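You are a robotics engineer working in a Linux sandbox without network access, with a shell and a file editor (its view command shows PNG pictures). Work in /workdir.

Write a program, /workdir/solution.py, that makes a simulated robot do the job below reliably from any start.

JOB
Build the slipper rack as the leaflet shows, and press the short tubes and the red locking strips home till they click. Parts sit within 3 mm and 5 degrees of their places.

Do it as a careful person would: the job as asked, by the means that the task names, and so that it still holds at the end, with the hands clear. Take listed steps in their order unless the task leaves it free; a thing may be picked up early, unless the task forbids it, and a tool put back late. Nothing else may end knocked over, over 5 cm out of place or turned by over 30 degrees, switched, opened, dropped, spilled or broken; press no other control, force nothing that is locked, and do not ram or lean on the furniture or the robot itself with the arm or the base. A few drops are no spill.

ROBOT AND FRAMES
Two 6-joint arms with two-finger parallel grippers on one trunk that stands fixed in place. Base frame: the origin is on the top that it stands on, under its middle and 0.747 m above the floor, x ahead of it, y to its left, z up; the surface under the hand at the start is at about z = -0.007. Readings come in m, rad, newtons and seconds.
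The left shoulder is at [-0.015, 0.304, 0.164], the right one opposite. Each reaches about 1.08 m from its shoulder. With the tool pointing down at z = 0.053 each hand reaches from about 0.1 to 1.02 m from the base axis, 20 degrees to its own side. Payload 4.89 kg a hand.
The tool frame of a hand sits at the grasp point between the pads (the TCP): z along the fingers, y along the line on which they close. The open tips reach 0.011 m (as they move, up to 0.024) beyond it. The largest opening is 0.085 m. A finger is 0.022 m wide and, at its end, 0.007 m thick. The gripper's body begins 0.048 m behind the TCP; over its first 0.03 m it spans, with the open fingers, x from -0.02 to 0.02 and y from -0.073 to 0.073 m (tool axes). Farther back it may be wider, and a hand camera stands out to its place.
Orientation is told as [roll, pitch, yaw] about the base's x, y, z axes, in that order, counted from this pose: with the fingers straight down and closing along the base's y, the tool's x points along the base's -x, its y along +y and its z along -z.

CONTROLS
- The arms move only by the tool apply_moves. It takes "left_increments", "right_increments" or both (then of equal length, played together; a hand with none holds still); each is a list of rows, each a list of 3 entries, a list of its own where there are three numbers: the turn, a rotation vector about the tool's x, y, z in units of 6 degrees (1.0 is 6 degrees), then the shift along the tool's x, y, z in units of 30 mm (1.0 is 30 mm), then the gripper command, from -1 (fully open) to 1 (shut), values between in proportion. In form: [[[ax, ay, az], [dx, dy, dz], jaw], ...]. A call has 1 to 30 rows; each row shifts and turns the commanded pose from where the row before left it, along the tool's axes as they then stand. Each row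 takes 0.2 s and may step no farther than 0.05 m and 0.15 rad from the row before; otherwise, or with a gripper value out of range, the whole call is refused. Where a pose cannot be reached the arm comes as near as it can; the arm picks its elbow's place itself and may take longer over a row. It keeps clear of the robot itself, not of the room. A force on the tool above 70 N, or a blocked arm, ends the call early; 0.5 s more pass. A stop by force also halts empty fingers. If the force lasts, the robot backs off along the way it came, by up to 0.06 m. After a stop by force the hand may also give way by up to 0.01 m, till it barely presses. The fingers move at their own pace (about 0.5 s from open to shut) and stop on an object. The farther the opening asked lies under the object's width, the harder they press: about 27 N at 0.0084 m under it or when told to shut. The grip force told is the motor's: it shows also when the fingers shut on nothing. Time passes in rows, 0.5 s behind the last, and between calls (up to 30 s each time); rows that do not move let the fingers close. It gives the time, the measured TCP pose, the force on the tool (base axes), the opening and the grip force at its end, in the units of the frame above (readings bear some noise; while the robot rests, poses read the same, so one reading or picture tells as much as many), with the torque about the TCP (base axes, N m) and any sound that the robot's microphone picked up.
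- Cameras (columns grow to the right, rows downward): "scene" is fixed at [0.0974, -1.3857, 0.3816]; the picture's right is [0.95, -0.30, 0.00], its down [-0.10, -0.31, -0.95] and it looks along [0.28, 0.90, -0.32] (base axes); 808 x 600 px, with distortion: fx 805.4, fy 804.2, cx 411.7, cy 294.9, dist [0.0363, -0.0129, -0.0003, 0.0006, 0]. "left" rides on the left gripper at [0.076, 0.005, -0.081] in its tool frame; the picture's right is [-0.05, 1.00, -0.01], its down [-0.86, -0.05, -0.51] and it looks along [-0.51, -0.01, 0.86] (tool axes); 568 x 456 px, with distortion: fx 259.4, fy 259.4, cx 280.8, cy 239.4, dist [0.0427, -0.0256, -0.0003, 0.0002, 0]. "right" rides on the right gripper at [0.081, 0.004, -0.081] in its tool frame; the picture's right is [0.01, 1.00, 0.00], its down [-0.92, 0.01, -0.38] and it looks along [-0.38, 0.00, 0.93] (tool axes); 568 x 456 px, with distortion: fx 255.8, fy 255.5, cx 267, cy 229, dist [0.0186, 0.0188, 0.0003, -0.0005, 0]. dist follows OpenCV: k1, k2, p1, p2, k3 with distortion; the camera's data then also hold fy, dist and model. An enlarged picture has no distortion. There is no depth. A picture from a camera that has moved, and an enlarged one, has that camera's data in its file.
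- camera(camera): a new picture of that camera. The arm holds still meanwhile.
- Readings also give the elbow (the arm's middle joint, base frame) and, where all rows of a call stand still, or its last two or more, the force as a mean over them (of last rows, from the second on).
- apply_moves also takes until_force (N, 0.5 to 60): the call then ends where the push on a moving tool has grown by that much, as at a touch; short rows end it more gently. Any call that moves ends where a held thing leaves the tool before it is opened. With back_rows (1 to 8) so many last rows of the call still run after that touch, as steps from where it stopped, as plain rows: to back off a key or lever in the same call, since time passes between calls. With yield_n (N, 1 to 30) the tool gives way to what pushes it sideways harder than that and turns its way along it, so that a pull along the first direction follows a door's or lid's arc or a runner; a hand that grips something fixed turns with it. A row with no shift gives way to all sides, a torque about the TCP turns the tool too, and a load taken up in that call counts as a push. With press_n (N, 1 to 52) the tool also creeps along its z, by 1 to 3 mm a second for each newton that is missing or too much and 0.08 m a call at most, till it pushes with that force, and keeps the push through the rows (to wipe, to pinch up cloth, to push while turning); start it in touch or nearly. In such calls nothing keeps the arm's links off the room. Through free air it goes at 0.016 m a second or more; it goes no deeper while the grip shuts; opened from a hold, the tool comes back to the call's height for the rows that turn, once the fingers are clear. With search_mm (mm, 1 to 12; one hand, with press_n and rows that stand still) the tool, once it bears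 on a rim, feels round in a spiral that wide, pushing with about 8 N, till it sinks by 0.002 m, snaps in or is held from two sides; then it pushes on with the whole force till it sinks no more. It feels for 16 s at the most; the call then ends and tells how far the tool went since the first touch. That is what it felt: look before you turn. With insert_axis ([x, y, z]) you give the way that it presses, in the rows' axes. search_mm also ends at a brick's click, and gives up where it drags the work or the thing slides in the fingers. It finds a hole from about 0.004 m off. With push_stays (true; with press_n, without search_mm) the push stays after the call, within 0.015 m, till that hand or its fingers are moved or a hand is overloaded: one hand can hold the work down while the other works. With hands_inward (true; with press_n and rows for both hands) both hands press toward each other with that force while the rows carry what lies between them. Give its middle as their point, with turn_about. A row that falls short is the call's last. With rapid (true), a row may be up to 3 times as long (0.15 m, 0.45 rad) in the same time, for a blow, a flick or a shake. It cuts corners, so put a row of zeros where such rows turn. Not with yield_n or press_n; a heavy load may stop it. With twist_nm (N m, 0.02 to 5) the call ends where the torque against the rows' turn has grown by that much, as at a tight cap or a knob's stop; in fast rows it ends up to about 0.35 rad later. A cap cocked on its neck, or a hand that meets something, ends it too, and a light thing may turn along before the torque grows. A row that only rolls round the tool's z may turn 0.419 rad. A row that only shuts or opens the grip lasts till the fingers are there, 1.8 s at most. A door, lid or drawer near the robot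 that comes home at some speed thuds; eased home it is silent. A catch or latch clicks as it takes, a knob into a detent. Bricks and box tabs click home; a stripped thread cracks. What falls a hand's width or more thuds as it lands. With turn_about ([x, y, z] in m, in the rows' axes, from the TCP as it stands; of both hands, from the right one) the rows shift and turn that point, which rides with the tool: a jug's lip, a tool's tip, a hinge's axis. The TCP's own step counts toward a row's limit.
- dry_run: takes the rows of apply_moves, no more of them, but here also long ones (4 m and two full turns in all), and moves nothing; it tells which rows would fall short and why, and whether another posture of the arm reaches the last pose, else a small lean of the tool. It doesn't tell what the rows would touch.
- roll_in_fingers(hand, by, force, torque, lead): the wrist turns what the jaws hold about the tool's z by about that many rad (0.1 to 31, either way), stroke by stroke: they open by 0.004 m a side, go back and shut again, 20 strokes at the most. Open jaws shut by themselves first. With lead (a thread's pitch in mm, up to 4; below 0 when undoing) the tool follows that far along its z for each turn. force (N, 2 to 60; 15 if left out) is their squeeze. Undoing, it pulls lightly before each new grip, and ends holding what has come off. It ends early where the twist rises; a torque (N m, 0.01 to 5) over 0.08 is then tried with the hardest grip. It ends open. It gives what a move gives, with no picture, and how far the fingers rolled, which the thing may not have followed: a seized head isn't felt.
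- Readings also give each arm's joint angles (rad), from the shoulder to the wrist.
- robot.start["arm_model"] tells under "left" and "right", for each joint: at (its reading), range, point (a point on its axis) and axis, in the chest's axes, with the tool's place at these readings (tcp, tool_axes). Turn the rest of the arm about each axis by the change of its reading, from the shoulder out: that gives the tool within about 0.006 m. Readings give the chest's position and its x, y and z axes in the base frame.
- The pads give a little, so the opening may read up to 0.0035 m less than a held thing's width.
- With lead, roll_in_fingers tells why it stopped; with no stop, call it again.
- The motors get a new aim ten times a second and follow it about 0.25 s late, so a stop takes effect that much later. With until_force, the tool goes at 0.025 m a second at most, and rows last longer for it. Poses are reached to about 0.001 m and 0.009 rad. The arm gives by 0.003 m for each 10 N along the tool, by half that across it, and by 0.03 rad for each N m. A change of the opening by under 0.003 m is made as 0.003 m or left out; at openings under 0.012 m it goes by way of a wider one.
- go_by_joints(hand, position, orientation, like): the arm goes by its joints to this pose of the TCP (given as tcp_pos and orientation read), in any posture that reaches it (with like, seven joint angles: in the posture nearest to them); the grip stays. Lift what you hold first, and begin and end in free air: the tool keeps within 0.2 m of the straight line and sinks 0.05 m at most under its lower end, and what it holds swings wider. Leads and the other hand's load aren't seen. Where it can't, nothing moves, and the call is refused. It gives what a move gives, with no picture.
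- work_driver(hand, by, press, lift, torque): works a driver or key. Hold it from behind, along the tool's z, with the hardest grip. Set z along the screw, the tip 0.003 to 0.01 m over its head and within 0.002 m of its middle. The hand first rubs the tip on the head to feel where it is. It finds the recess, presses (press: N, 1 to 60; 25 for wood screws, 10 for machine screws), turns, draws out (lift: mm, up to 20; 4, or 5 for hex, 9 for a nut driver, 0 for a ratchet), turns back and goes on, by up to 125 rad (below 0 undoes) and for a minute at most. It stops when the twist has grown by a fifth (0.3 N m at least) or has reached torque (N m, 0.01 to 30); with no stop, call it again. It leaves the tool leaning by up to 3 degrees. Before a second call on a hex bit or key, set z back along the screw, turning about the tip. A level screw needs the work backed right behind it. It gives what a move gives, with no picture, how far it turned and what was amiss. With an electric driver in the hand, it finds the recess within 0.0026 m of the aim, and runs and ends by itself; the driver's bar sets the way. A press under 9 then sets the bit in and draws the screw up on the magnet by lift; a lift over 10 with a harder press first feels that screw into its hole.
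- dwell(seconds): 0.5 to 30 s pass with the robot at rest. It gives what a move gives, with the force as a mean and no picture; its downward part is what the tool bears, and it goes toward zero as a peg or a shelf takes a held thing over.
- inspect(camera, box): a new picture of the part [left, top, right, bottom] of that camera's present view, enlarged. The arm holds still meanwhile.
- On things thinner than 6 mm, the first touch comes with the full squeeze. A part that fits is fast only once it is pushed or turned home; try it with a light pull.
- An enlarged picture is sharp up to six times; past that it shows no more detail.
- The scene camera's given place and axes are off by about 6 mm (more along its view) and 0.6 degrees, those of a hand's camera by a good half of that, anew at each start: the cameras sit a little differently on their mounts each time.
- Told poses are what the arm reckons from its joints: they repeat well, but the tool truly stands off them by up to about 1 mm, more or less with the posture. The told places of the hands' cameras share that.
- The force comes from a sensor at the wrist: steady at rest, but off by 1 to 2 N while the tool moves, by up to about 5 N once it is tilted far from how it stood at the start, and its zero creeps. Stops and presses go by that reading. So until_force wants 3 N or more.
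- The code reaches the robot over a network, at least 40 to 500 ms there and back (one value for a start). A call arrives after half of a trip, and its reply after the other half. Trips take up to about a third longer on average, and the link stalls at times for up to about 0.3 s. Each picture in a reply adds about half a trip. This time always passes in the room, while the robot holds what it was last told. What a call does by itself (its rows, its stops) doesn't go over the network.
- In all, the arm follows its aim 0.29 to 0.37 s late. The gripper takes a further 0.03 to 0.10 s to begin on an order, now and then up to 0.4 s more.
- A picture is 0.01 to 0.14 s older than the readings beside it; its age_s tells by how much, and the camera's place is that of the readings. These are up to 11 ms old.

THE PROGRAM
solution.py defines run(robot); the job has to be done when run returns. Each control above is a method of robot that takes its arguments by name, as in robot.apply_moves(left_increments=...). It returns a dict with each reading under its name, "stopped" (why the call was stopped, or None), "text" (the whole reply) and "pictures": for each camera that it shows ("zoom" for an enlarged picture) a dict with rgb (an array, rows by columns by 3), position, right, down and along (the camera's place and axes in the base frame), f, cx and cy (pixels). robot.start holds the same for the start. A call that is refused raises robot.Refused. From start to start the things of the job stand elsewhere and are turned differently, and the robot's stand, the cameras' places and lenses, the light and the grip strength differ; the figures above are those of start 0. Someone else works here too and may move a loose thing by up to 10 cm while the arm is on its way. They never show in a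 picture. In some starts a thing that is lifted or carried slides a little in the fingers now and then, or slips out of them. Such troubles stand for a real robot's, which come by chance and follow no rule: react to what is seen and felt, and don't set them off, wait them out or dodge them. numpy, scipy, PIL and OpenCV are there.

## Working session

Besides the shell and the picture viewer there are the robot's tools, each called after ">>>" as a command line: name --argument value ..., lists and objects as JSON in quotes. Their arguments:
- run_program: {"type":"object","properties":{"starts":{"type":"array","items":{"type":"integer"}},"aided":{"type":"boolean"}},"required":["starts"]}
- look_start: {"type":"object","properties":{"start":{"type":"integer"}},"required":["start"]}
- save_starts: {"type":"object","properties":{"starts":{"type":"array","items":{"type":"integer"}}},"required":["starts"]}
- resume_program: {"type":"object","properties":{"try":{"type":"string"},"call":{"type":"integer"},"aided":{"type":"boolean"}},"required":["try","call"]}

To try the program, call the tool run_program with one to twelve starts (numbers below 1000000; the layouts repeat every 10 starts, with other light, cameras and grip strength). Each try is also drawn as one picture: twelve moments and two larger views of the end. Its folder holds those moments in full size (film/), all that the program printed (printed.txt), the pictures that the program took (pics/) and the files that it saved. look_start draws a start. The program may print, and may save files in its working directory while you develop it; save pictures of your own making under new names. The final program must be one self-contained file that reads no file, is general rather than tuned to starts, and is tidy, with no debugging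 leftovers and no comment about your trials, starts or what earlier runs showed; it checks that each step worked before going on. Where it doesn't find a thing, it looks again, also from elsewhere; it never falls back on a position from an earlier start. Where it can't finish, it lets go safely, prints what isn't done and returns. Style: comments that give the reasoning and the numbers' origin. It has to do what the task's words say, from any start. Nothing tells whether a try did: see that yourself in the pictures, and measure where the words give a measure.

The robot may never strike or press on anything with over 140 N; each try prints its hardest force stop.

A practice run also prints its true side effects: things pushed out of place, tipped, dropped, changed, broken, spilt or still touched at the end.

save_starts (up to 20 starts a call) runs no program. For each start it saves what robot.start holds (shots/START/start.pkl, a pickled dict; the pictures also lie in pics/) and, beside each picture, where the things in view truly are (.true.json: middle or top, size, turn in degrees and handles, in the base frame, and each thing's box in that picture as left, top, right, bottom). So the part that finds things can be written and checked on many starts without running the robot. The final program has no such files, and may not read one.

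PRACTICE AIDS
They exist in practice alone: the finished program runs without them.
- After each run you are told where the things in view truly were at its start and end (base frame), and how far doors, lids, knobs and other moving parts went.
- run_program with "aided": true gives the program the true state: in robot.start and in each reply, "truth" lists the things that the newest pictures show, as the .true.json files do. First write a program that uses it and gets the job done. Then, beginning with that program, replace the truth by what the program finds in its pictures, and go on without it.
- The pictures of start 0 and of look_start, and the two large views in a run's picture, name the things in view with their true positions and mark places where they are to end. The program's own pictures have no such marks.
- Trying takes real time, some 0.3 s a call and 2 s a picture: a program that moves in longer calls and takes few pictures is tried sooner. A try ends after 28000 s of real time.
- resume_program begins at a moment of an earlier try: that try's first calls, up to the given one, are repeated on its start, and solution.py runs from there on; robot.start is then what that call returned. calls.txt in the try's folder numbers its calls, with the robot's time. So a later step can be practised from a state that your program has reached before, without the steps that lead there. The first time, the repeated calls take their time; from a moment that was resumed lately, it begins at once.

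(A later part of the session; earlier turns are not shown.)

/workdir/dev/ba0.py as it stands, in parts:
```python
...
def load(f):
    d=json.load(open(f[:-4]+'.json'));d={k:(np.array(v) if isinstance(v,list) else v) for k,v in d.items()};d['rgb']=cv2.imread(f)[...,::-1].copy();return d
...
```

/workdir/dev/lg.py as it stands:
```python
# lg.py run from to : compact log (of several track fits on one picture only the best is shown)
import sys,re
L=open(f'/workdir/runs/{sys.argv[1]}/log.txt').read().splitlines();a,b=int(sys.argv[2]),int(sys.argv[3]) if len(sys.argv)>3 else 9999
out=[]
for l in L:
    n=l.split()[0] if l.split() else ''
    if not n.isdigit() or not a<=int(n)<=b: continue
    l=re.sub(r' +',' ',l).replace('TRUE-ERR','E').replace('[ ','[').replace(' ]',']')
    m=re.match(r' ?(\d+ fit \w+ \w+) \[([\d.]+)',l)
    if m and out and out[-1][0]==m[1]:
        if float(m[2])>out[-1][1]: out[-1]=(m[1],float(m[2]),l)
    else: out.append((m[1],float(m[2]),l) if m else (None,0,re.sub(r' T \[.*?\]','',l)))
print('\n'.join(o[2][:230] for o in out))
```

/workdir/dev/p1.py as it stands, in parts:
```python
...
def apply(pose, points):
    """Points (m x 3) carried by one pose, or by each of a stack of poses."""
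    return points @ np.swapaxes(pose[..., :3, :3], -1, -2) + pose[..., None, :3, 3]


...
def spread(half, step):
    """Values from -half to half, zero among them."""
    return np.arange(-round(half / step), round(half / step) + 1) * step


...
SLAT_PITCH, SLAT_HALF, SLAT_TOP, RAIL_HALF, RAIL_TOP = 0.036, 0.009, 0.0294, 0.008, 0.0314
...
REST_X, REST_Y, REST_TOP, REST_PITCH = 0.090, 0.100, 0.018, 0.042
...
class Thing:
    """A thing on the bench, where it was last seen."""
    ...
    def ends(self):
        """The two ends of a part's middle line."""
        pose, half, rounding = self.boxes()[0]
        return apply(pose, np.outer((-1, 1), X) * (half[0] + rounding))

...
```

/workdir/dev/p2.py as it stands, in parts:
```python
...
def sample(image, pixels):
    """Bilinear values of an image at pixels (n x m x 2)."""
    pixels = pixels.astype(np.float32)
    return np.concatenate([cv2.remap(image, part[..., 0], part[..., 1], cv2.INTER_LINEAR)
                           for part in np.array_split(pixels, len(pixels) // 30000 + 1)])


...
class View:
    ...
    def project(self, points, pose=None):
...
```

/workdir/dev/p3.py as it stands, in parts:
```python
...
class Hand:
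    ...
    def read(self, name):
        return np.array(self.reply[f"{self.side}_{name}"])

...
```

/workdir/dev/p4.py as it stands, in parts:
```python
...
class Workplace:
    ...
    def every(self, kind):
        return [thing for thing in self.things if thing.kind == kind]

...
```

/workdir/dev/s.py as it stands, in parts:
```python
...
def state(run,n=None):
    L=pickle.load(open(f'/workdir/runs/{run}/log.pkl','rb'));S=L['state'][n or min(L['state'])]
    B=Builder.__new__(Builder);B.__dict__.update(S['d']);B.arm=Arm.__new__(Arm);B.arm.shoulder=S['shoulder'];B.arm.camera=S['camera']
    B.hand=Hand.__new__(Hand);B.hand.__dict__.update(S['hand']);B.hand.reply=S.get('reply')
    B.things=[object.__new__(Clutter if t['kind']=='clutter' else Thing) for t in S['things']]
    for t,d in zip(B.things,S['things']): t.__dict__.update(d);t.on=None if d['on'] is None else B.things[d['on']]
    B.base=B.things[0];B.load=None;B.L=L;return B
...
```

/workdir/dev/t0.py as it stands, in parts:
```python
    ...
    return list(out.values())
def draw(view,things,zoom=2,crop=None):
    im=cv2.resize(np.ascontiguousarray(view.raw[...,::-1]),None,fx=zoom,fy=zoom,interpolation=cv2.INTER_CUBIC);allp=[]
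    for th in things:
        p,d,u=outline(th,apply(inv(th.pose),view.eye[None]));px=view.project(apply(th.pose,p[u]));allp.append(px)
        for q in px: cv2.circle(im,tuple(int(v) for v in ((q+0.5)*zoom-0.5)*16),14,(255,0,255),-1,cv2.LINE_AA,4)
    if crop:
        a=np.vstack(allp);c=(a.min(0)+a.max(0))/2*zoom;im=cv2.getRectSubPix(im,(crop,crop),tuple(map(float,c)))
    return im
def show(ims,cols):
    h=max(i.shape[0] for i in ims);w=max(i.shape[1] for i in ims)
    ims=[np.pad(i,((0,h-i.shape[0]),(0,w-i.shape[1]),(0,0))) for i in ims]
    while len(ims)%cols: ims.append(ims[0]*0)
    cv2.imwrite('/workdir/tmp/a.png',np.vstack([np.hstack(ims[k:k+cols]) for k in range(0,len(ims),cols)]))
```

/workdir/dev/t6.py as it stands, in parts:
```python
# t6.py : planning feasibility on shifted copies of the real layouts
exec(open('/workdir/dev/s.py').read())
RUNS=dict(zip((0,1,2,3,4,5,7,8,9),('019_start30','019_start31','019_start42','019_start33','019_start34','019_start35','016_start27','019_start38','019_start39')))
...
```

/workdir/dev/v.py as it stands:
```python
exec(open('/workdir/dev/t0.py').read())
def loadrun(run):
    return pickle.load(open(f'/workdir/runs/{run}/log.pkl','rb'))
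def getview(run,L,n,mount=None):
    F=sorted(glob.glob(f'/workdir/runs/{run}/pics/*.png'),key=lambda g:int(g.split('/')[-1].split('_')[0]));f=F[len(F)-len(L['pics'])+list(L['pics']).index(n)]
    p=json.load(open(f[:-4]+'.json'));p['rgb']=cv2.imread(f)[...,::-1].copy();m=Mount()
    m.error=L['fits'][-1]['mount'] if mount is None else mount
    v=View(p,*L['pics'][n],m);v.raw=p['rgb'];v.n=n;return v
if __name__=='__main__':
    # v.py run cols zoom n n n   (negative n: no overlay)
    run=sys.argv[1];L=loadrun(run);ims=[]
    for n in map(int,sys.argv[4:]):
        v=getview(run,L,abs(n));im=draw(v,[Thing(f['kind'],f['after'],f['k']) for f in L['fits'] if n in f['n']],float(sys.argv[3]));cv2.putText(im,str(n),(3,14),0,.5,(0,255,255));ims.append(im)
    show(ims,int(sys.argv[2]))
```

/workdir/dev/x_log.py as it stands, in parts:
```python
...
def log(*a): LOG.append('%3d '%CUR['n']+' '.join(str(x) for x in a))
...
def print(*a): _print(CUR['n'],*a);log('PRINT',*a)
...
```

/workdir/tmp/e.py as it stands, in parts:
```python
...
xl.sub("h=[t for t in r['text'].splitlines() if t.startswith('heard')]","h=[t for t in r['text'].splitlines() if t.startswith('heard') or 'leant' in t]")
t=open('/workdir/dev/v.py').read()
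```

>>> run_program --starts '[38,42]' --aided true

```text
start 38: the program ran to its end; ended at 805 s after 538 calls; force stops 0; side effects: rack post was dropped, not set down; picture: runs/020_start38/film.png
truly, at the start (base frame, m): slipper rack base middle [0.257, -0.381, 0.016], turned -95.0 degrees; side bar middle [0.198, -0.659, 0.016], turned -93.0 degrees; side bar middle [0.217, -0.714, 0.016], turned -95.0 degrees; long tube middle [0.382, -0.001, 0.014], turned 177.0 degrees; long tube middle [0.38, -0.044, 0.014], turned 177.0 degrees; long tube middle [0.378, -0.087, 0.014], turned 177.0 degrees; long tube middle [0.376, -0.131, 0.014], turned 177.0 degrees; long tube middle [0.374, -0.174, 0.014], turned 177.0 degrees; short tube middle [0.135, -0.588, 0.073], turned 70.0 degrees; short tube middle [0.182, -0.591, 0.073], turned -53.0 degrees; short tube middle [0.23, -0.593, 0.073], turned 42.0 degrees; short tube middle [0.278, -0.596, 0.073], turned -115.0 degrees; locking strip middle [0.119, -0.757, 0.001], turned -95.0 degrees; locking strip middle [0.191, -0.851, 0.001], turned -68.0 degrees; kitchen roll middle [0.354, -0.968, 0.11], turned -165.0 degrees; tube rest middle [0.378, -0.088, 0.005], turned -93.0 degrees
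truly, at the end (base frame, m): slipper rack base middle [0.376, -0.39, 0.016], turned -97.0 degrees; side bar middle [0.198, -0.659, 0.016], turned -93.0 degrees; side bar middle [0.217, -0.714, 0.016], turned -95.0 degrees; long tube middle [0.382, -0.001, 0.014], turned 177.0 degrees; long tube middle [0.38, -0.044, 0.014], turned 177.0 degrees; long tube middle [0.378, -0.087, 0.014], turned 177.0 degrees; long tube middle [0.376, -0.131, 0.014], turned 177.0 degrees; long tube middle [0.374, -0.174, 0.014], turned 177.0 degrees; short tube middle [0.492, -0.261, 0.083], turned -170.0 degrees; short tube middle [0.188, -0.597, 0.073], turned -60.0 degrees; short tube middle [0.455, -0.545, 0.083], turned 42.0 degrees; short tube middle [0.296, -0.235, 0.083], turned -75.0 degrees; locking strip middle [0.119, -0.757, 0.001], turned -95.0 degrees; locking strip middle [0.191, -0.851, 0.001], turned -68.0 degrees; tube rest middle [0.378, -0.088, 0.005], turned -93.0 degrees; leaflet middle [0.612, 0.487, 0.128], turned -94.0 degrees
truly, parts that move: brown mailer left lid wing turns from 90 (shut) to 0 (open) degrees: 0 at the start, 0 to 0 on the way, 0 at the end; brown mailer left inner wall turns from 90 (shut) to 0 (open) degrees: 0 at the start, 0 to 0 on the way, 0 at the end; brown mailer left wall top turns from 90 (shut) to 0 (open) degrees: 0 at the start, 0 to 0 on the way, 0 at the end
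60 Trying again: a part slipped out of the fingers.
118 Trying again: a part slipped out of the fingers.
426 Trying again: no grasp of a post is within reach.
426 Trying again: no grasp of a post is within reach.
437 Trying again: a part slipped out of the fingers.
480 Trying again: no grasp of a post is within reach.
480 Trying again: no grasp of a post is within reach.
480 Trying again: no grasp of a post is within reach.
492 Trying again: a part slipped out of the fingers.
537 Trying again: no grasp of a post is within reach.
537 Trying again: no grasp of a post is within reach.
537 Trying again: no grasp of a post is within reach.
537 Trying again: no grasp of a post is within reach.
537 Trying again: no grasp of a post is within reach.
537 Trying again: no grasp of a post is within reach.
537 Giving up: no grasp of a post is within reach.
538 Not built in: post, bar, bar, tube, tube, tube, tube, tube, strip, strip.
538 calls 538 real 763s

start 42: the program ran to its end; ended at 1446 s after 900 calls; force stops 0; side effects: none; picture: runs/020_start42/film.png
truly, at the start (base frame, m): slipper rack base middle [0.267, -0.418, 0.013], turned -91.0 degrees; side bar middle [0.163, -0.712, 0.013], turned -88.0 degrees; side bar middle [0.208, -0.758, 0.013], turned -88.0 degrees; long tube middle [0.449, -0.08, 0.011], turned 158.0 degrees; long tube middle [0.433, -0.119, 0.011], turned 158.0 degrees; long tube middle [0.417, -0.158, 0.011], turned 158.0 degrees; long tube middle [0.401, -0.197, 0.011], turned 158.0 degrees; long tube middle [0.385, -0.235, 0.011], turned 158.0 degrees; short tube middle [0.179, -0.633, 0.068], turned -136.0 degrees; short tube middle [0.225, -0.634, 0.068], turned 174.0 degrees; short tube middle [0.271,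 -0.636, 0.068], turned -141.0 degrees; short tube middle [0.317, -0.637, 0.068], turned 144.0 degrees; locking strip middle [0.13, -0.831, -0.001], turned -112.0 degrees; locking strip middle [0.226, -0.921, -0.001], turned -112.0 degrees; washing-up liquid middle [0.394, -0.872, 0.106], turned -123.0 degrees; shoe cleaner spray middle [0.621, 0.013, 0.106], turned 6.0 degrees
truly, at the end (base frame, m): slipper rack base middle [0.368, -0.434, 0.013], turned -100.0 degrees; side bar middle [0.392, -0.297, 0.15], turned -100.0 degrees; side bar middle [0.345, -0.571, 0.15], turned 80.0 degrees; long tube middle [0.335, -0.428, 0.157], turned 80.0 degrees; long tube middle [0.428, -0.119, 0.011], turned 160.0 degrees; long tube middle [0.368, -0.435, 0.157], turned 80.0 degrees; long tube middle [0.402, -0.441, 0.157], turned -100.0 degrees; long tube middle [0.435, -0.446, 0.157], turned -100.0 degrees; short tube middle [0.485, -0.314, 0.078], turned -137.0 degrees; short tube middle [0.439, -0.586, 0.078], turned -152.0 degrees; short tube middle [0.297, -0.282, 0.078], turned -157.0 degrees; short tube middle [0.251, -0.554, 0.078], turned 137.0 degrees; locking strip middle [0.13, -0.831, -0.001], turned -112.0 degrees; locking strip middle [0.226, -0.921, -0.001], turned -112.0 degrees; peg middle [0.401, 0.202, 0.006], turned -96.0 degrees; peg middle [0.396, 0.152, 0.006], turned -96.0 degrees
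58 Trying again: a part slipped out of the fingers.
113 Trying again: a part slipped out of the fingers.
164 Trying again: a part slipped out of the fingers.
217 Trying again: a part slipped out of the fingers.
289 Trying again: a bar was not where it had been.
300 Trying again: a part slipped out of the fingers.
352 Trying again: a part slipped out of the fingers.
403 Trying again: a part slipped out of the fingers.
483 Trying again: a tube was not where it had been.
518 Trying again: a part slipped out of the fingers.
571 Trying again: a part slipped out of the fingers.
656 Trying again: no grasp of a tube is within reach.
656 Trying again: no grasp of a tube is within reach.
667 Trying again: a part slipped out of the fingers.
709 Trying again: no grasp of a tube is within reach.
709 Trying again: no grasp of a tube is within reach.
709 Trying again: no grasp of a tube is within reach.
720 Trying again: a part slipped out of the fingers.
837 Trying again: the arm was stopped on its way (None).
841 Trying again: the arm was stopped on its way (None).
900 Trying again: the arm was stopped on its way (None).
901 Traceback (most recent call last):
  File "solution.py", line 1530, in run
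    try: _run(Spy(robot))
         ~~~~^^^^^^^^^^^^
  File "solution.py", line 1436, in run
    step()
    ~~~~^^
  File "solution.py", line 1411, in build
    self.build_in(part, place.pose)
    ~~~~~~~~~~~~~^^^^^^^^^^^^^^^^^^
  File "solution.py", line 1493, in g
    r=f(self,*a,**k)
  File "solution.py", line 1376, in build_in
    slot = slot @ self.grip(part, base.pose @ slot)
                  ~~~~~~~~~^^^^^^^^^^^^^^^^^^^^^^^^
  File "solution.py", line 1237, in grip
    hold, same, suited = self.plan(part, goal)
                         ~~~~~~~~~^^^^^^^^^^^^
  File "solution.py", line 1493, in g
    r=f(self,*a,**k)
  File "solution.py", line 1226, in plan
    verdicts[pose.tobytes()] = self.hand.reaches(self.route(self.hand.aim, pose))
                               ~~~~~~~~~~~~~~~~~^^^^^^^^^^^^^^^^^^^^^^^^^^^^^^^^^
  File "solution.py", line 778, in reaches
    return f"{self.side} hand would fall short" not in self.robot.dry_run(**self._rows(poses))
                                                       ~~~~~~~~~~~~~~~~~~^^^^^^^^^^^^^^^^^^^^^
  File "solution.py", line 1461, in g
    if CUR['n']>900: raise RuntimeError('call cap')
                     ^^^^^^^^^^^^^^^^^^^^^^^^^^^^^^
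RuntimeError: call cap

901 calls 901 real 1345s
```

```bash
cd /workdir; for r in 020_start38 020_start42; do echo == $r; python3 dev/lg.py $r 0 | grep -E "INDUCED|find|close|truly|locate|FAILED" | cut -c1-170 | uniq -f1; done
```

```text
== 020_start38
 57 INDUCED DROP post [28.1]
 73 truly [('[134.0 -587.0 73.0]', 0)]
 85 find post True 1.48 [133.9 -586.8 73.1] | 1.16 [216.0 -679.4 52.7] | 1.13 [209.7 -637.5 28.7] | 1.03 [173.5 -622.4 67.3]
 85 close 77 1.52 [0.83 1. 0.99] [134.0 -586.6 73.2] E [-0.0 0.4 0.2]
 85 locate post None [0.2 1.0 277.4 1090.3 -1283.7 1084.3] E [-0.0 0.4 0.2]
115 INDUCED DROP post [83.6]
130 truly [('[179.0 -599.0 74.0]', 8)]
166 find post False 1.15 [201.1 -679.2 51.1] | 1.07 [183.0 -589.1 73.4] | 1.01 [162.8 -722.3 69.8] | 0.93 [190.2 -622.7 68.8]
166 close 134 0.74 [0.46 0.43 0.62] [200.9 -677.6 49.4] E [12.9 -80.6 -23.6] tilt 9
166 close 146 0.39 [0.38 0.33 0.32] [183.1 -589.5 72.8] E [-4.9 7.5 -0.2] tilt 9
166 close 158 0.81 [0.46 0.59 0.46] [162.0 -723.1 64.3] E [-26.0 -126.1 -8.7] tilt 9
174 truly [('[188.0 -597.0 73.0]', 9)]
210 find post False 1.16 [297.2 -180.0 7.9] | 0.87 [295.6 -189.1 53.0] | 0.76 [295.2 -313.8 16.4] | 0.71 [280.1 -419.1 20.9]
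210 close 178 0.83 [0.53 0.44 0.47] [298.5 -179.1 6.7] E [-195.5 82.9 -76.3]
210 close 190 0.48 [0.61 0.15 0.16] [294.6 -188.4 54.5] E [-199.4 73.6 -28.5]
210 close 202 0.56 [0.15 0.06 0.83] [296.8 -313.7 16.3] E [-197.2 -51.7 -66.7]
222 truly [('[188.0 -597.0 73.0]', 9)]
258 find post False 1.07 [219.0 -692.1 32.8] | 0.90 [158.2 -781.4 6.3] | 0.88 [214.8 -694.9 54.6] | 0.88 [66.9 -772.8 6.5]
258 close 226 0.92 [0.66 0.58 0.5] [218.8 -692.0 29.6] E [-11.2 -99.0 -43.4]
258 close 238 0.81 [0.57 0.41 0.41] [158.3 -781.6 7.6] E [-29.7 -184.6 -65.4] tilt 9
258 close 250 0.83 [0.85 0.36 0.42] [213.9 -694.7 53.6] E [25.9 -97.7 -19.4] tilt 9
270 truly [('[188.0 -597.0 73.0]', 9)]
306 find post False 1.12 [460.2 -460.7 27.1] | 1.06 [470.5 -378.0 24.2] | 1.02 [217.5 -641.8 17.7] | 0.89 [483.9 -654.5 43.6]
306 close 274 0.94 [0.49 0.51 0.58] [460.2 -461.1 26.4] E [-33.8 -199.1 -56.6]
306 close 286 0.78 [0.34 0.38 0.68] [470.3 -378.2 23.2] E [-23.7 -116.2 -59.8]
306 close 298 0.78 [0.38 0.76 0.67] [218.1 -642.5 19.2] E [-11.9 -49.5 -53.8]
318 truly [('[188.0 -597.0 73.0]', 9)]
354 find post False 1.11 [467.0 -675.7 10.3] | 0.99 [230.0 -692.0 32.9] | 0.94 [374.2 -536.3 33.6] | 0.88 [193.9 -734.0 79.1]
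354 close 322 0.77 [0.48 0.39 0.51] [466.9 -675.4 10.5] E [188.9 -79.4 -62.5]
354 close 334 0.84 [0.46 0.62 0.5] [228.8 -692.1 32.7] E [-1.2 -99.1 -40.3]
354 close 346 0.00 [0.55 0.63 0.44] [375.5 -535.3 25.4] E [97.5 60.7 -47.6]
366 truly [('[188.0 -597.0 73.0]', 9)]
402 find post False 0.95 [193.3 -678.7 50.7] | 0.94 [168.2 -724.2 66.1] | 0.78 [76.8 -731.3 36.1] | 0.76 [63.0 -713.6 69.1]
402 close 370 0.66 [0.32 0.41 0.58] [195.7 -677.7 48.4] E [7.7 -80.7 -24.6] tilt 9
402 close 382 0.76 [0.45 0.5 0.46] [167.6 -724.0 64.5] E [-20.4 -127.0 -8.5] tilt 9
402 close 394 0.43 [0.37 0.22 0.21] [75.9 -732.0 33.7] E [-112.1 -135.0 -39.3] tilt 9
414 truly [('[188.0 -597.0 73.0]', 9)]
426 find post True 1.43 [364.5 8.9 -1.9] | 1.33 [350.4 -182.0 -1.8] | 1.23 [284.7 59.8 34.1] | 1.15 [354.3 -168.1 5.9]
426 close 418 1.43 [0.93 0.91 0.94] [365.2 8.8 0.2] E [-128.8 270.8 -82.8]
426 locate post None [183.5 598.3 204.4 -0.8 -28.7 -50.0] E [-128.8 270.8 -82.8]
434 INDUCED DROP post [91.6]
449 truly [('[188.0 -597.0 73.0]', 9), ('[230.0 -593.0 73.0]', 0)]
461 find post True 1.42 [229.7 -591.9 73.7] | 1.12 [223.0 -638.0 29.9] | 1.10 [173.8 -722.8 70.5] | 1.08 [186.5 -678.3 51.0]
461 close 453 1.54 [0.93 0.99 0.97] [229.5 -592.3 73.7] E [-0.5 0.7 0.7]
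461 locate post None [-0.2 0.2 277.8 -70.2 -1567.7 -74.1] E [-0.5 0.7 0.7]
489 INDUCED DROP post [25.3]
504 truly [('[188.0 -597.0 73.0]', 9), ('[278.0 -596.0 73.0]', 0)]
516 find post True 1.46 [277.6 -595.1 73.1] | 1.17 [235.9 -680.1 54.4] | 1.08 [181.4 -723.4 69.7] | 1.05 [239.6 -638.7 29.2]
516 close 508 1.55 [0.94 1. 1.] [277.7 -595.3 74.0] E [-0.3 0.7 1.0]
516 locate post None [0.8 0.0 278.2 -13.6 -1569.1 -17.5] E [-0.3 0.7 1.0]
== 020_start42
 55 INDUCED DROP post [56.0]
 70 truly [('[179.0 -633.0 68.0]', 0)]
 82 find post True 1.32 [178.5 -632.2 68.7] | 1.28 [140.5 -691.0 25.3] | 1.08 [171.1 -731.7 33.1] | 0.99 [201.9 -703.9 51.7]
 82 close 74 1.51 [0.99 0.99 0.99] [178.8 -632.7 68.5] E [-0.2 0.3 0.5]
 82 locate post None [-1.0 -0.2 275.0 -115.5 -1567.3 -118.4] E [-0.2 0.3 0.5]
110 INDUCED DROP post [96.6]
125 truly [('[224.0 -634.0 68.0]', 0)]
137 find post True 1.34 [224.0 -633.4 68.4] | 1.12 [209.1 -685.2 35.2] | 1.09 [176.3 -731.4 37.8] | 1.09 [135.3 -696.1 9.0]
137 close 129 1.43 [0.86 0.99 0.99] [224.1 -633.5 68.4] E [0.1 0.5 0.4]
137 locate post None [-2.1 -0.2 274.9 -96.3 -1568.1 -100.1] E [0.1 0.5 0.4]
161 INDUCED DROP post [104.3]
176 truly [('[271.0 -636.0 68.0]', 0)]
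188 find post True 1.27 [271.0 -634.6 68.3] | 1.14 [146.8 -683.9 45.1] | 1.12 [180.4 -731.5 36.6] | 1.03 [90.4 -507.3 -4.6]
188 close 180 1.39 [0.81 0.99 0.96] [270.8 -635.0 68.5] E [-0.2 1.0 0.5]
188 locate post None [-0.3 0.3 275.0 -78.0 -1569.1 -81.2] E [-0.2 1.0 0.5]
214 INDUCED DROP post [30.9]
229 truly [('[317.0 -637.0 68.0]', 0)]
241 find post True 1.43 [316.8 -636.7 68.1] | 1.19 [467.3 -669.2 41.6] | 1.18 [206.8 -693.4 9.7] | 1.14 [445.9 -503.1 25.4]
241 close 233 1.45 [0.83 1. 0.99] [317.1 -636.5 68.2] E [0.1 0.5 0.2]
241 locate post None [0.3 -0.3 274.7 -12.4 -1572.7 -15.9] E [0.1 0.5 0.2]
277 truly [('[304.0 -747.0 13.0]', 0)]
289 find bar True 1.79 [304.2 -746.6 -6.7] | 0.72 [168.8 -695.9 44.4] | 0.48 [305.2 -727.9 -4.8] | 0.47 [312.5 -704.6 -4.7]
289 close 281 1.77 [0.98 1. 1.] [303.8 -745.3 -6.9] E [-0.2 1.2 0.1]
289 locate bar None [95.8 8.0 0.0 0.0 -0.0 -5.3] E [-0.2 1.7 0.5]
297 INDUCED DROP bar [109.9]
312 truly [('[310.0 -746.0 13.0]', 0)]
324 find bar True 1.79 [310.7 -744.7 -6.4] | 0.98 [129.3 -830.5 -28.1] | 0.84 [301.8 -745.4 -6.2] | 0.66 [177.6 -695.2 44.7]
324 close 316 1.78 [0.98 1. 1.] [310.6 -744.7 -6.7] E [0.6 1.1 0.3]
324 locate bar None [24.3 2.1 200.0 0.0 0.0 126.0] E [0.6 1.3 0.5]
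349 INDUCED DROP bar [50.7]
364 truly [('[165.0 -709.0 13.0]', 0)]
376 find bar True 1.77 [165.3 -709.3 -7.0] | 1.77 [165.3 -709.3 -7.0] | 0.61 [162.2 -696.4 38.7] | 0.44 [49.6 -712.2 -4.2]
376 close 368 1.78 [1. 1. 1.] [165.3 -708.4 -6.8] E [0.3 0.5 0.3]
376 locate bar None [19.2 3.4 200.0 0.0 0.0 33.5] E [0.3 0.6 0.5]
400 INDUCED DROP tube [76.1]
415 truly [('[383.0 -236.0 11.0]', 11)]
451 find tube True 1.18 [384.1 -234.0 12.3] | 1.10 [380.5 -232.3 13.7] | 1.09 [373.2 -240.9 -0.5] | 1.01 [451.2 -73.8 19.1]
451 close 419 0.98 [0.42 0.72 0.74] [384.4 -233.6 9.4] E [1.4 2.4 -1.6] dz 14
451 close 431 1.05 [0.68 0.73 0.66] [382.6 -231.6 14.3] E [-0.4 4.4 3.3] dz 14
451 close 443 1.11 [0.79 0.64 0.68] [371.7 -241.9 -4.8] E [-11.3 -5.9 -15.8] dz 14
451 locate tube None [86.0 -45.7 201.6 0.3 -0.9 -385.7] E [-11.3 -5.9 -15.8] dz 14
471 truly [('[383.0 -236.0 11.0]', 34)]
483 find tube True 1.09 [376.5 -244.7 -4.4] | 1.04 [391.0 -238.4 7.9] | 1.01 [444.8 -273.4 -1.3] | 0.92 [459.8 -79.8 23.5]
483 close 475 1.08 [0.5 0.75 0.73] [376.0 -244.5 -3.4] E [-7.0 -8.5 -14.4] dz 16
483 locate tube None [1.0 -0.8 1.4 0.1 63.4 -1.7] E [-7.0 -8.5 -14.4] dz 16
515 INDUCED DROP tube [71.8]
530 truly [('[397.0 -204.0 11.0]', 11)]
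542 find tube True 1.07 [397.7 -204.1 7.1] | 0.95 [404.6 -204.9 14.2] | 0.83 [424.7 -289.8 5.5] | 0.81 [400.9 -183.8 -5.3]
542 close 534 1.16 [0.76 0.49 0.56] [395.9 -204.0 8.0] E [-1.1 0.0 -3.0] dz 14
542 locate tube None [46.2 -16.3 214.5 -1.7 -6.9 -355.3] E [-1.1 0.0 -3.0] dz 14
568 INDUCED DROP tube [110.8]
584 truly [('[411.0 -166.0 11.0]', 11)]
620 find tube False 1.11 [411.1 -163.6 11.6] | 0.95 [417.8 -165.9 12.3] | 0.82 [479.5 -201.1 14.0] | 0.81 [611.3 -271.2 -2.1]
620 close 588 1.00 [0.47 0.69 0.68] [411.6 -163.0 11.5] E [0.6 3.0 0.5] dz 14
620 close 600 0.89 [0.62 0.59 0.58] [419.1 -165.3 14.6] E [8.1 0.7 3.6] dz 14
620 close 612 0.71 [0.51 0.46 0.42] [479.8 -200.4 15.0] E [68.8 -34.4 4.0] dz 14
632 truly [('[411.0 -166.0 11.0]', 11)]
656 find tube True 1.31 [320.4 206.4 1.1] | 1.18 [441.3 -75.4 -3.8] | 1.16 [412.3 -165.4 11.3] | 1.09 [310.6 211.0 7.8]
656 close 636 0.92 [0.65 0.61 0.51] [322.0 205.1 -1.2] E [-118.0 292.1 -12.2] dz 14
656 close 648 1.21 [0.94 0.64 0.52] [443.0 -76.5 -4.2] E [3.0 10.5 -15.2] dz 14
656 locate tube None [-19.4 108.0 202.3 0.6 4.6 -348.0] E [3.0 10.5 -15.2] dz 14
664 INDUCED DROP tube [75.2]
679 truly [('[426.0 -125.0 11.0]', 11), ('[412.0 -166.0 11.0]', 11)]
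691 find tube True 1.10 [408.2 -162.4 13.3] | 1.08 [439.9 -77.9 15.8] | 1.03 [425.0 -129.1 12.2] | 0.99 [419.5 -123.3 2.3]
691 close 683 1.12 [0.8 0.72 0.66] [411.1 -162.3 14.1] E [-0.9 3.7 3.1] dz 14
691 locate tube None [37.0 -53.8 220.5 1.0 5.3 -345.9] E [-0.9 3.7 3.1] dz 14
717 INDUCED DROP tube [36.5]
733 truly [('[428.0 -119.0 11.0]', 11)]
757 find tube True 1.16 [427.6 -116.7 10.5] | 1.12 [443.4 -78.9 8.4] | 1.03 [446.5 -79.1 13.4] | 0.98 [438.7 -68.6 24.0]
757 close 737 1.00 [0.5 0.77 0.55] [427.6 -117.2 6.8] E [-0.4 1.8 -4.2] dz 14
757 close 749 1.10 [0.54 0.77 0.56] [442.7 -78.9 7.4] E [0.7 1.1 -3.6] dz 14
757 locate tube None [-49.0 22.3 213.8 21.6 -219.2 2783.6] E [0.7 1.1 -3.6] dz 14
795 truly [('[428.0 -119.0 11.0]', 11)]
831 find tube False 1.11 [430.8 -111.1 13.2] | 1.00 [435.8 -119.0 13.5] | 0.94 [314.8 -232.1 2.0] | 0.85 [268.6 30.7 5.9]
831 close 799 0.96 [0.51 0.65 0.61] [431.0 -111.5 15.0] E [3.0 7.5 4.0] dz 14
831 close 811 0.99 [0.72 0.64 0.65] [436.5 -118.4 14.1] E [8.5 0.6 3.1] dz 14
831 close 823 0.67 [0.39 0.58 0.45] [315.1 -230.8 -0.1] E [-112.9 -111.8 -11.1] dz 14
846 FAILED track tube 
858 truly [('[428.0 -119.0 11.0]', 11)]
894 find tube False 1.11 [430.7 -111.8 11.3] | 1.00 [433.6 -118.8 12.5] | 0.94 [299.1 -228.8 4.1] | 0.93 [314.1 -232.6 1.9]
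894 close 862 0.90 [0.53 0.59 0.54] [430.7 -111.6 13.3] E [2.7 7.4 2.3] dz 14
894 close 874 0.99 [0.65 0.69 0.65] [434.2 -117.7 14.3] E [6.2 1.3 3.3] dz 14
894 close 886 0.64 [0.45 0.5 0.35] [298.9 -229.1 2.3] E [-129.1 -110.1 -8.7] dz 14
```

```bash
cd /workdir; python3 - <<'E'
__name__='x'
exec(open('dev/v.py').read())
run='020_start42';L=loadrun(run);ims=[]
for n in (588,592,596):
    v=getview(run,L,n);ims.append(draw(v,[Thing(f['kind'],f['after'],f['k']) for f in L['fits'] if n in f['n']],1))
for n in (588,592,596):
    v=getview(run,L,n);t=np.log((v.rgb[...,0]+4)/(v.rgb[...,1]+4));ims.append(cv2.applyColorMap(np.uint8(np.clip((t+.45)/.9,0,1)*255),cv2.COLORMAP_JET))
show(ims,3)
E
```

```text
(no output)
```

View /workdir/tmp/a.png

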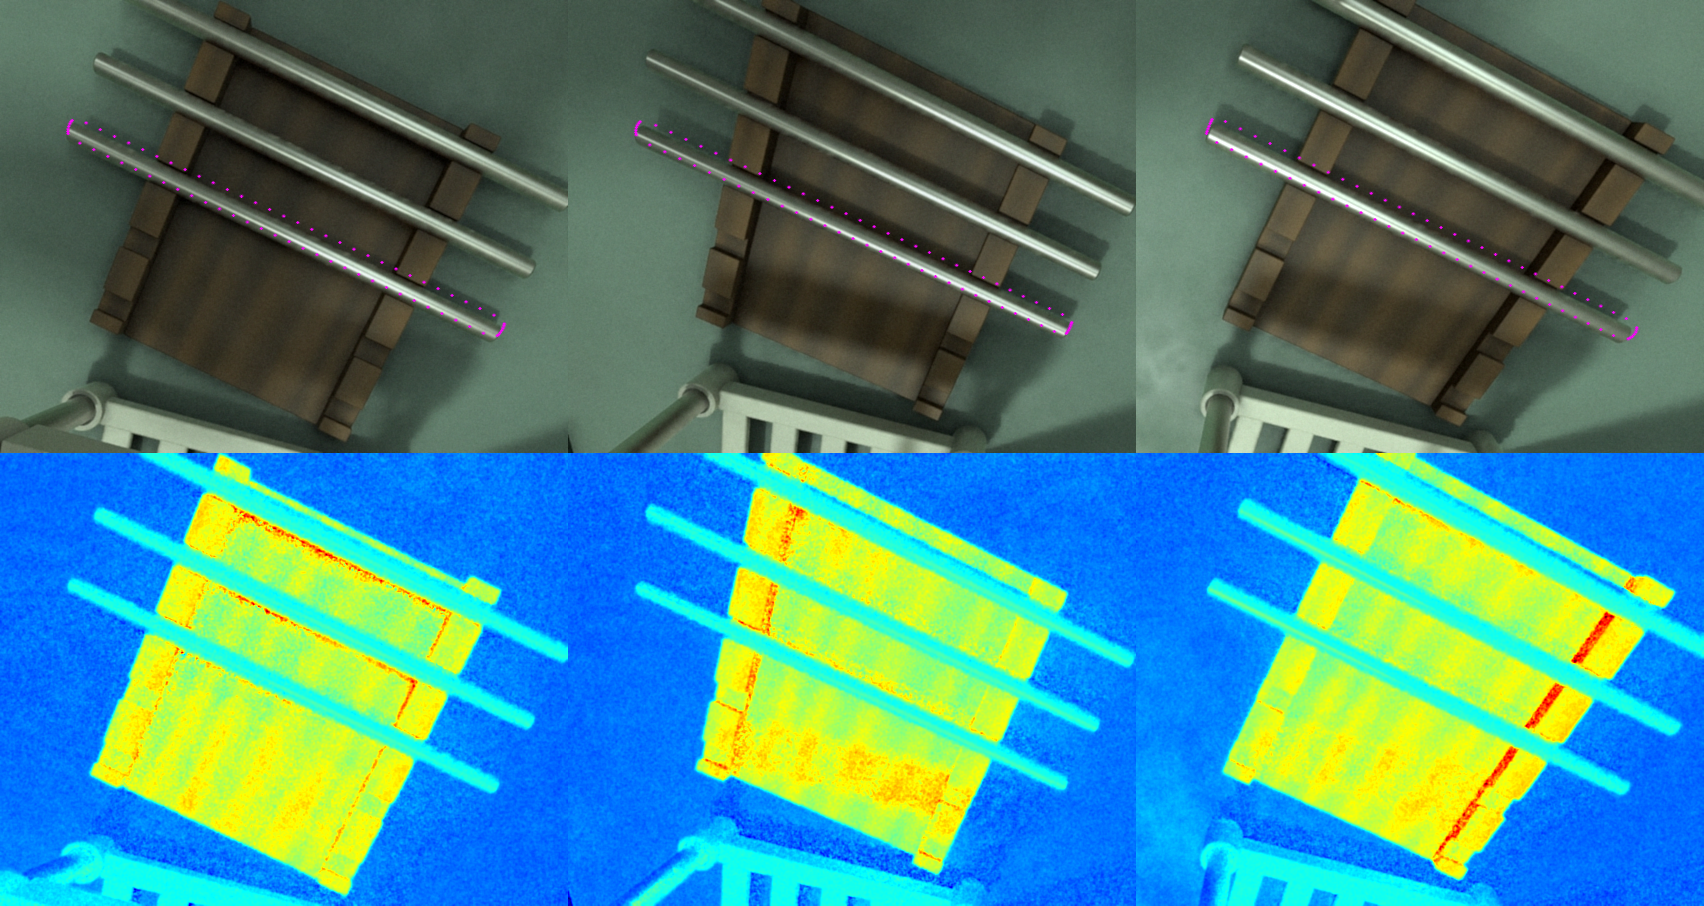

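```bash
cd /workdir; cat > dev/sv.py <<'E'
exec(open('/workdir/dev/s.py').read());import json,glob
_t=open('/workdir/dev/t0.py').read();exec(_t[_t.index('def draw'):]);_t=open('/workdir/dev/v.py').read();exec(_t[_t.index('def loadrun'):_t.index('if __name__')])
E
python3 - <<'E'
exec(open('dev/sv.py').read())
for run in ('019_start30','019_start31','019_start42','019_start33','019_start34','019_start35','016_start27','019_start38','019_start39','016_start22'):
    B=state(run);V=[getview(run,B.L,n) for n in list(B.L['pics'])[:9]];k=B.base.scale;out=[]
    P={'tube':np.vstack([np.linspace(*t.ends(),20)[1:-1] for t in B.every('tube')]),'post':np.vstack([np.linspace(*t.ends(),20)[5:-1] for t in B.every('post')]),
       'slat':apply(B.base.pose,np.array([(i*SLAT_PITCH,y,SLAT_TOP) for i in range(-2,3) for y in spread(.1,.02)])*k),
       'bench':apply(B.every('rest')[0].pose,np.array([(a*.17,y,0) for a in(1,-1) for y in spread(.1,.01)])),
       'wood':apply(B.every('rest')[0].pose,np.array([(x,y*REST_PITCH*k,0.004) for x in spread(.05,.01) for y in (-1.5,-.5,.5,1.5)]))}
    for n,p in P.items():
        c=np.vstack([sample(v.rgb,v.project(p[None]))[sample(v.open,v.project(p[None]))>.99] for v in V]);t=-np.diff(np.log(c+1));out.append('%s %5.2f %5.2f'%(n,*np.median(t,0)))
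    print(run,' | '.join(out))
E
```

```text
019_start30 tube -0.04  0.11 | post -0.06  0.22 | slat -0.03  0.12 | bench -0.23  0.22 | wood  0.13  0.18
019_start31 tube  0.05  0.08 | post  0.03  0.20 | slat  0.09  0.09 | bench -0.08  0.12 | wood  0.24  0.21
019_start42 tube  0.02  0.04 | post -0.02  0.18 | slat  0.03  0.09 | bench -0.14  0.08 | wood  0.17  0.19
019_start33 tube  0.01  0.12 | post -0.03  0.26 | slat  0.04  0.13 | bench -0.15  0.27 | wood  0.17  0.20
019_start34 tube -0.00  0.12 | post -0.05  0.25 | slat -0.00  0.13 | bench -0.21  0.31 | wood  0.13  0.20
019_start35 tube -0.02  0.21 | post -0.12  0.37 | slat -0.03  0.18 | bench -0.25  0.30 | wood  0.14  0.31
016_start27 tube  0.00  0.09 | post -0.05  0.20 | slat  0.01  0.10 | bench -0.16  0.15 | wood  0.19  0.21
019_start38 tube  0.01  0.14 | post -0.02  0.26 | slat  0.04  0.15 | bench -0.15  0.17 | wood  0.20  0.22
019_start39 tube  0.01  0.06 | post -0.02  0.17 | slat  0.00  0.05 | bench -0.14  0.09 | wood  0.16  0.20
016_start22 tube  0.04  0.18 | post -0.01  0.33 | slat  0.05  0.20 | bench -0.12  0.31 | wood  0.21  0.28
```

```bash
cd /workdir; python3 dev/lg.py 020_start42 830 850 | cut -c1-200; python3 dev/lg.py 020_start42 894 900 | cut -c1-200|tail -5; sed -n 832,842p runs/020_start42/calls.txt;python3 dev/lg.py 020_start38 30 50 | cut -c1-150|tail -14; python3 - <<'E'
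import pickle
L=pickle.load(open('/workdir/runs/020_start42/log.pkl','rb'))
for n in (837,841): print(L['state'][n]['reply']['text'][:1500],'\n')
E
```

```text
831 find tube False 1.11 [430.8 -111.1 13.2] | 1.00 [435.8 -119.0 13.5] | 0.94 [314.8 -232.1 2.0] | 0.85 [268.6 30.7 5.9]
831 close 799 0.96 [0.51 0.65 0.61] [431.0 -111.5 15.0] E [3.0 7.5 4.0] dz 14
831 close 811 0.99 [0.72 0.64 0.65] [436.5 -118.4 14.1] E [8.5 0.6 3.1] dz 14
831 close 823 0.67 [0.39 0.58 0.45] [315.1 -230.8 -0.1] E [-112.9 -111.8 -11.1] dz 14
837 PRINT Trying again: the arm was stopped on its way (None).
837 > build_in tube [-68.0 0.0 163.0]
839 hold [-107.0 0.0 23.2] stance [[0.65, 0.46, 0.1, -0.0, 1.57, 0.99], [-1.02, 0.21, 0.26, -0.0, 1.57, -2.42]]
841 PRINT Trying again: the arm was stopped on its way (None).
841 > build_in tube [-68.0 0.0 163.0]
843 hold [-107.0 0.0 23.2] stance [[0.65, 0.46, 0.1, -0.0, 1.57, 0.99], [-1.02, 0.21, 0.26, -0.0, 1.57, -2.42]]
846 fit track tube [0.5] [2.2 3.8 -0.0 0.0 -0.0 13.7] E [20.7 46.3 -15.2] dz 14 
846 FAILED track tube 
894 close 862 0.90 [0.53 0.59 0.54] [430.7 -111.6 13.3] E [2.7 7.4 2.3] dz 14
894 close 874 0.99 [0.65 0.69 0.65] [434.2 -117.7 14.3] E [6.2 1.3 3.3] dz 14
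894 close 886 0.64 [0.45 0.5 0.35] [298.9 -229.1 2.3] E [-129.1 -110.1 -8.7] dz 14
900 PRINT Trying again: the arm was stopped on its way (None).
900 > build_in tube [-68.0 0.0 163.0]
832 1361.3 s dry_run
833 1365.2 s apply_moves
834 1365.5 s camera
835 1365.9 s inspect
836 1366.4 s dry_run
837 1369.3 s apply_moves
838 1370.7 s dry_run
839 1371.0 s dry_run
840 1371.3 s dry_run
841 1376.3 s apply_moves
842 1377.8 s dry_run
 30 fit survey base [0.89 1. 1. 0.91 1. 1. 0.81] [-1.2 -1.2 0.2 -0.0 0.0 -0.1] E [-0.7 0.1 0.6] 
 30 stock True [('base', '[256.3 -380.9]'), ('holder', '[205.8 -591.3]'), ('rest', '[377.1 -87.2]'), ('bar', '[216.8 -713.5]'), ('bar', '[198.1 -658.9
 30 > make_room 
 30 > push_leaflet 
 34 mv [437.2 -515.5 51.9] F [0.3 -0.2 0.] w [85.2] 
 35 mv [498.0 -520.8 71.4] F [-1.9 0.2 0.2] w [85.2] 
 38 hold [74.7 0.0 47.5] stance [[-0.4, 0.24, 0.12, -0.0, 1.57, 1.27], [-0.3, 0.37, 0.12, 0.0, 1.57, 1.4]]
 41 fit track base [1.] [0.7 1.0 0.5 -0.3 3.0 0.4] E [0.1 0.9 1.1] 
 42 mv [331.6 -387.3 43.0] F [0.1 0. 0.3] w [24.0] 
 44 mv [450.6 -400.7 42.8] F [-0.2 0.4 -0.5] w [18.7] 
 47 fit track base [1.] [-0.0 -0.3 0.6 0.6 2.6 1.7] E [0.1 1.8 1.2] 
 47 > build_in post [98.6 143.2 87.2]
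 48 DRY row 30 (row 30: the arm would meet the robot's body; short by 0.014 m and 0.0 rad; no clear posture reaches the last pose from here; it does w
 50 hold [67.7 0.0 0.0] stance [[-1.97, 0.12, 0.22, 0.0, 1.57, 2.8], [0.05, 0.44, 0.23, -0.0, 1.57, 2.94]]
t: 1369.3
left_tcp_pos: [0.4232, 0.3372, 0.4024]
left_orientation: [-0.056, 0.011, 0.033]
left_wrist_force: [10.0, 29.0, 4.8]
left_mean force: [10.42, 29.53, 4.77]
left_ft_torque: [-2.06, 0.53, 0.92]
left_grip_width: 0.084
left_finger_force: 0.1
left_joint angles: [-0.182, -0.328, 0.0, 1.695, 1.347, 1.517, -0.148]
left_elbow: [-0.074, 0.3879, 0.5659]
right_tcp_pos: [0.4432, 0.1794, 0.3562]
right_orientation: [0.031, 0.035, -1.532]
right_wrist_force: [-10.8, -29.7, -4.5]
right_mean force: [-11.34, -29.75, -4.54]
right_ft_torque: [2.75, -1.23, 1.27]
right_grip_width: 0.0189
right_finger_force: 0.1
right_joint angles: [0.812, 0.487, 0.0, 0.946, 1.478, 1.567, 2.344]
right_elbow: [0.1921, -0.2711, 0.54]
right joints allow a turn about the tool's z of: [0.524, -5.411]
chest position: [0.0, 0.0, 0.1641]
chest axes: [[1.0, 0.0, 0.0], [0.0, 1.0, 0.0], [0.0, 0.0, 1.0]] 

t: 1376.3
left_tcp_pos: [0.4199, 0.3301, 0.4004]
left_orientation: [0.0, 0.0, 0.0]
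left_wrist_force: [0.3, -0.5, 0.2]
left_mean force: [0.37, -0.47, 0.24]
left_ft_torque: [0.05, 0.03, 0.02]
left_grip_width: 0.0851
left_finger_force: 0.1
left_joint angles: [-0.126, -0.332, 0.0, 1.707, 1.375, 1.571, -0.126]
left_elbow: [-0.077, 0.3961, 0.5661]
right_tcp_pos: [0.3291, -0.0448, 0.1085]
right_orientation: [-0.077, 0.011, -0.389]
right_wrist_force: [-1.2, 0.7, 0.7]
right_mean force: [-1.16, 0.78, 0.34]
right_ft_torque: [-0.08, -0.19, 0.03]
right_grip_width: 0.0189
right_finger_force: 0.0
right_joint angles: [0.67, 0.103, 0.0, 2.093, 2.126, 1.599, 1.059]
right_elbow: [0.0899, -0.3871, 0.5871]
right joints allow a turn about the tool's z of: [1.92, -4.014]
chest position: [0.0, 0.0, 0.1641]
chest axes: [[1.0, 0.0, 0.0], [0.0, 1.0, 0.0], [0.0, 0.0, 1.0]] 
```

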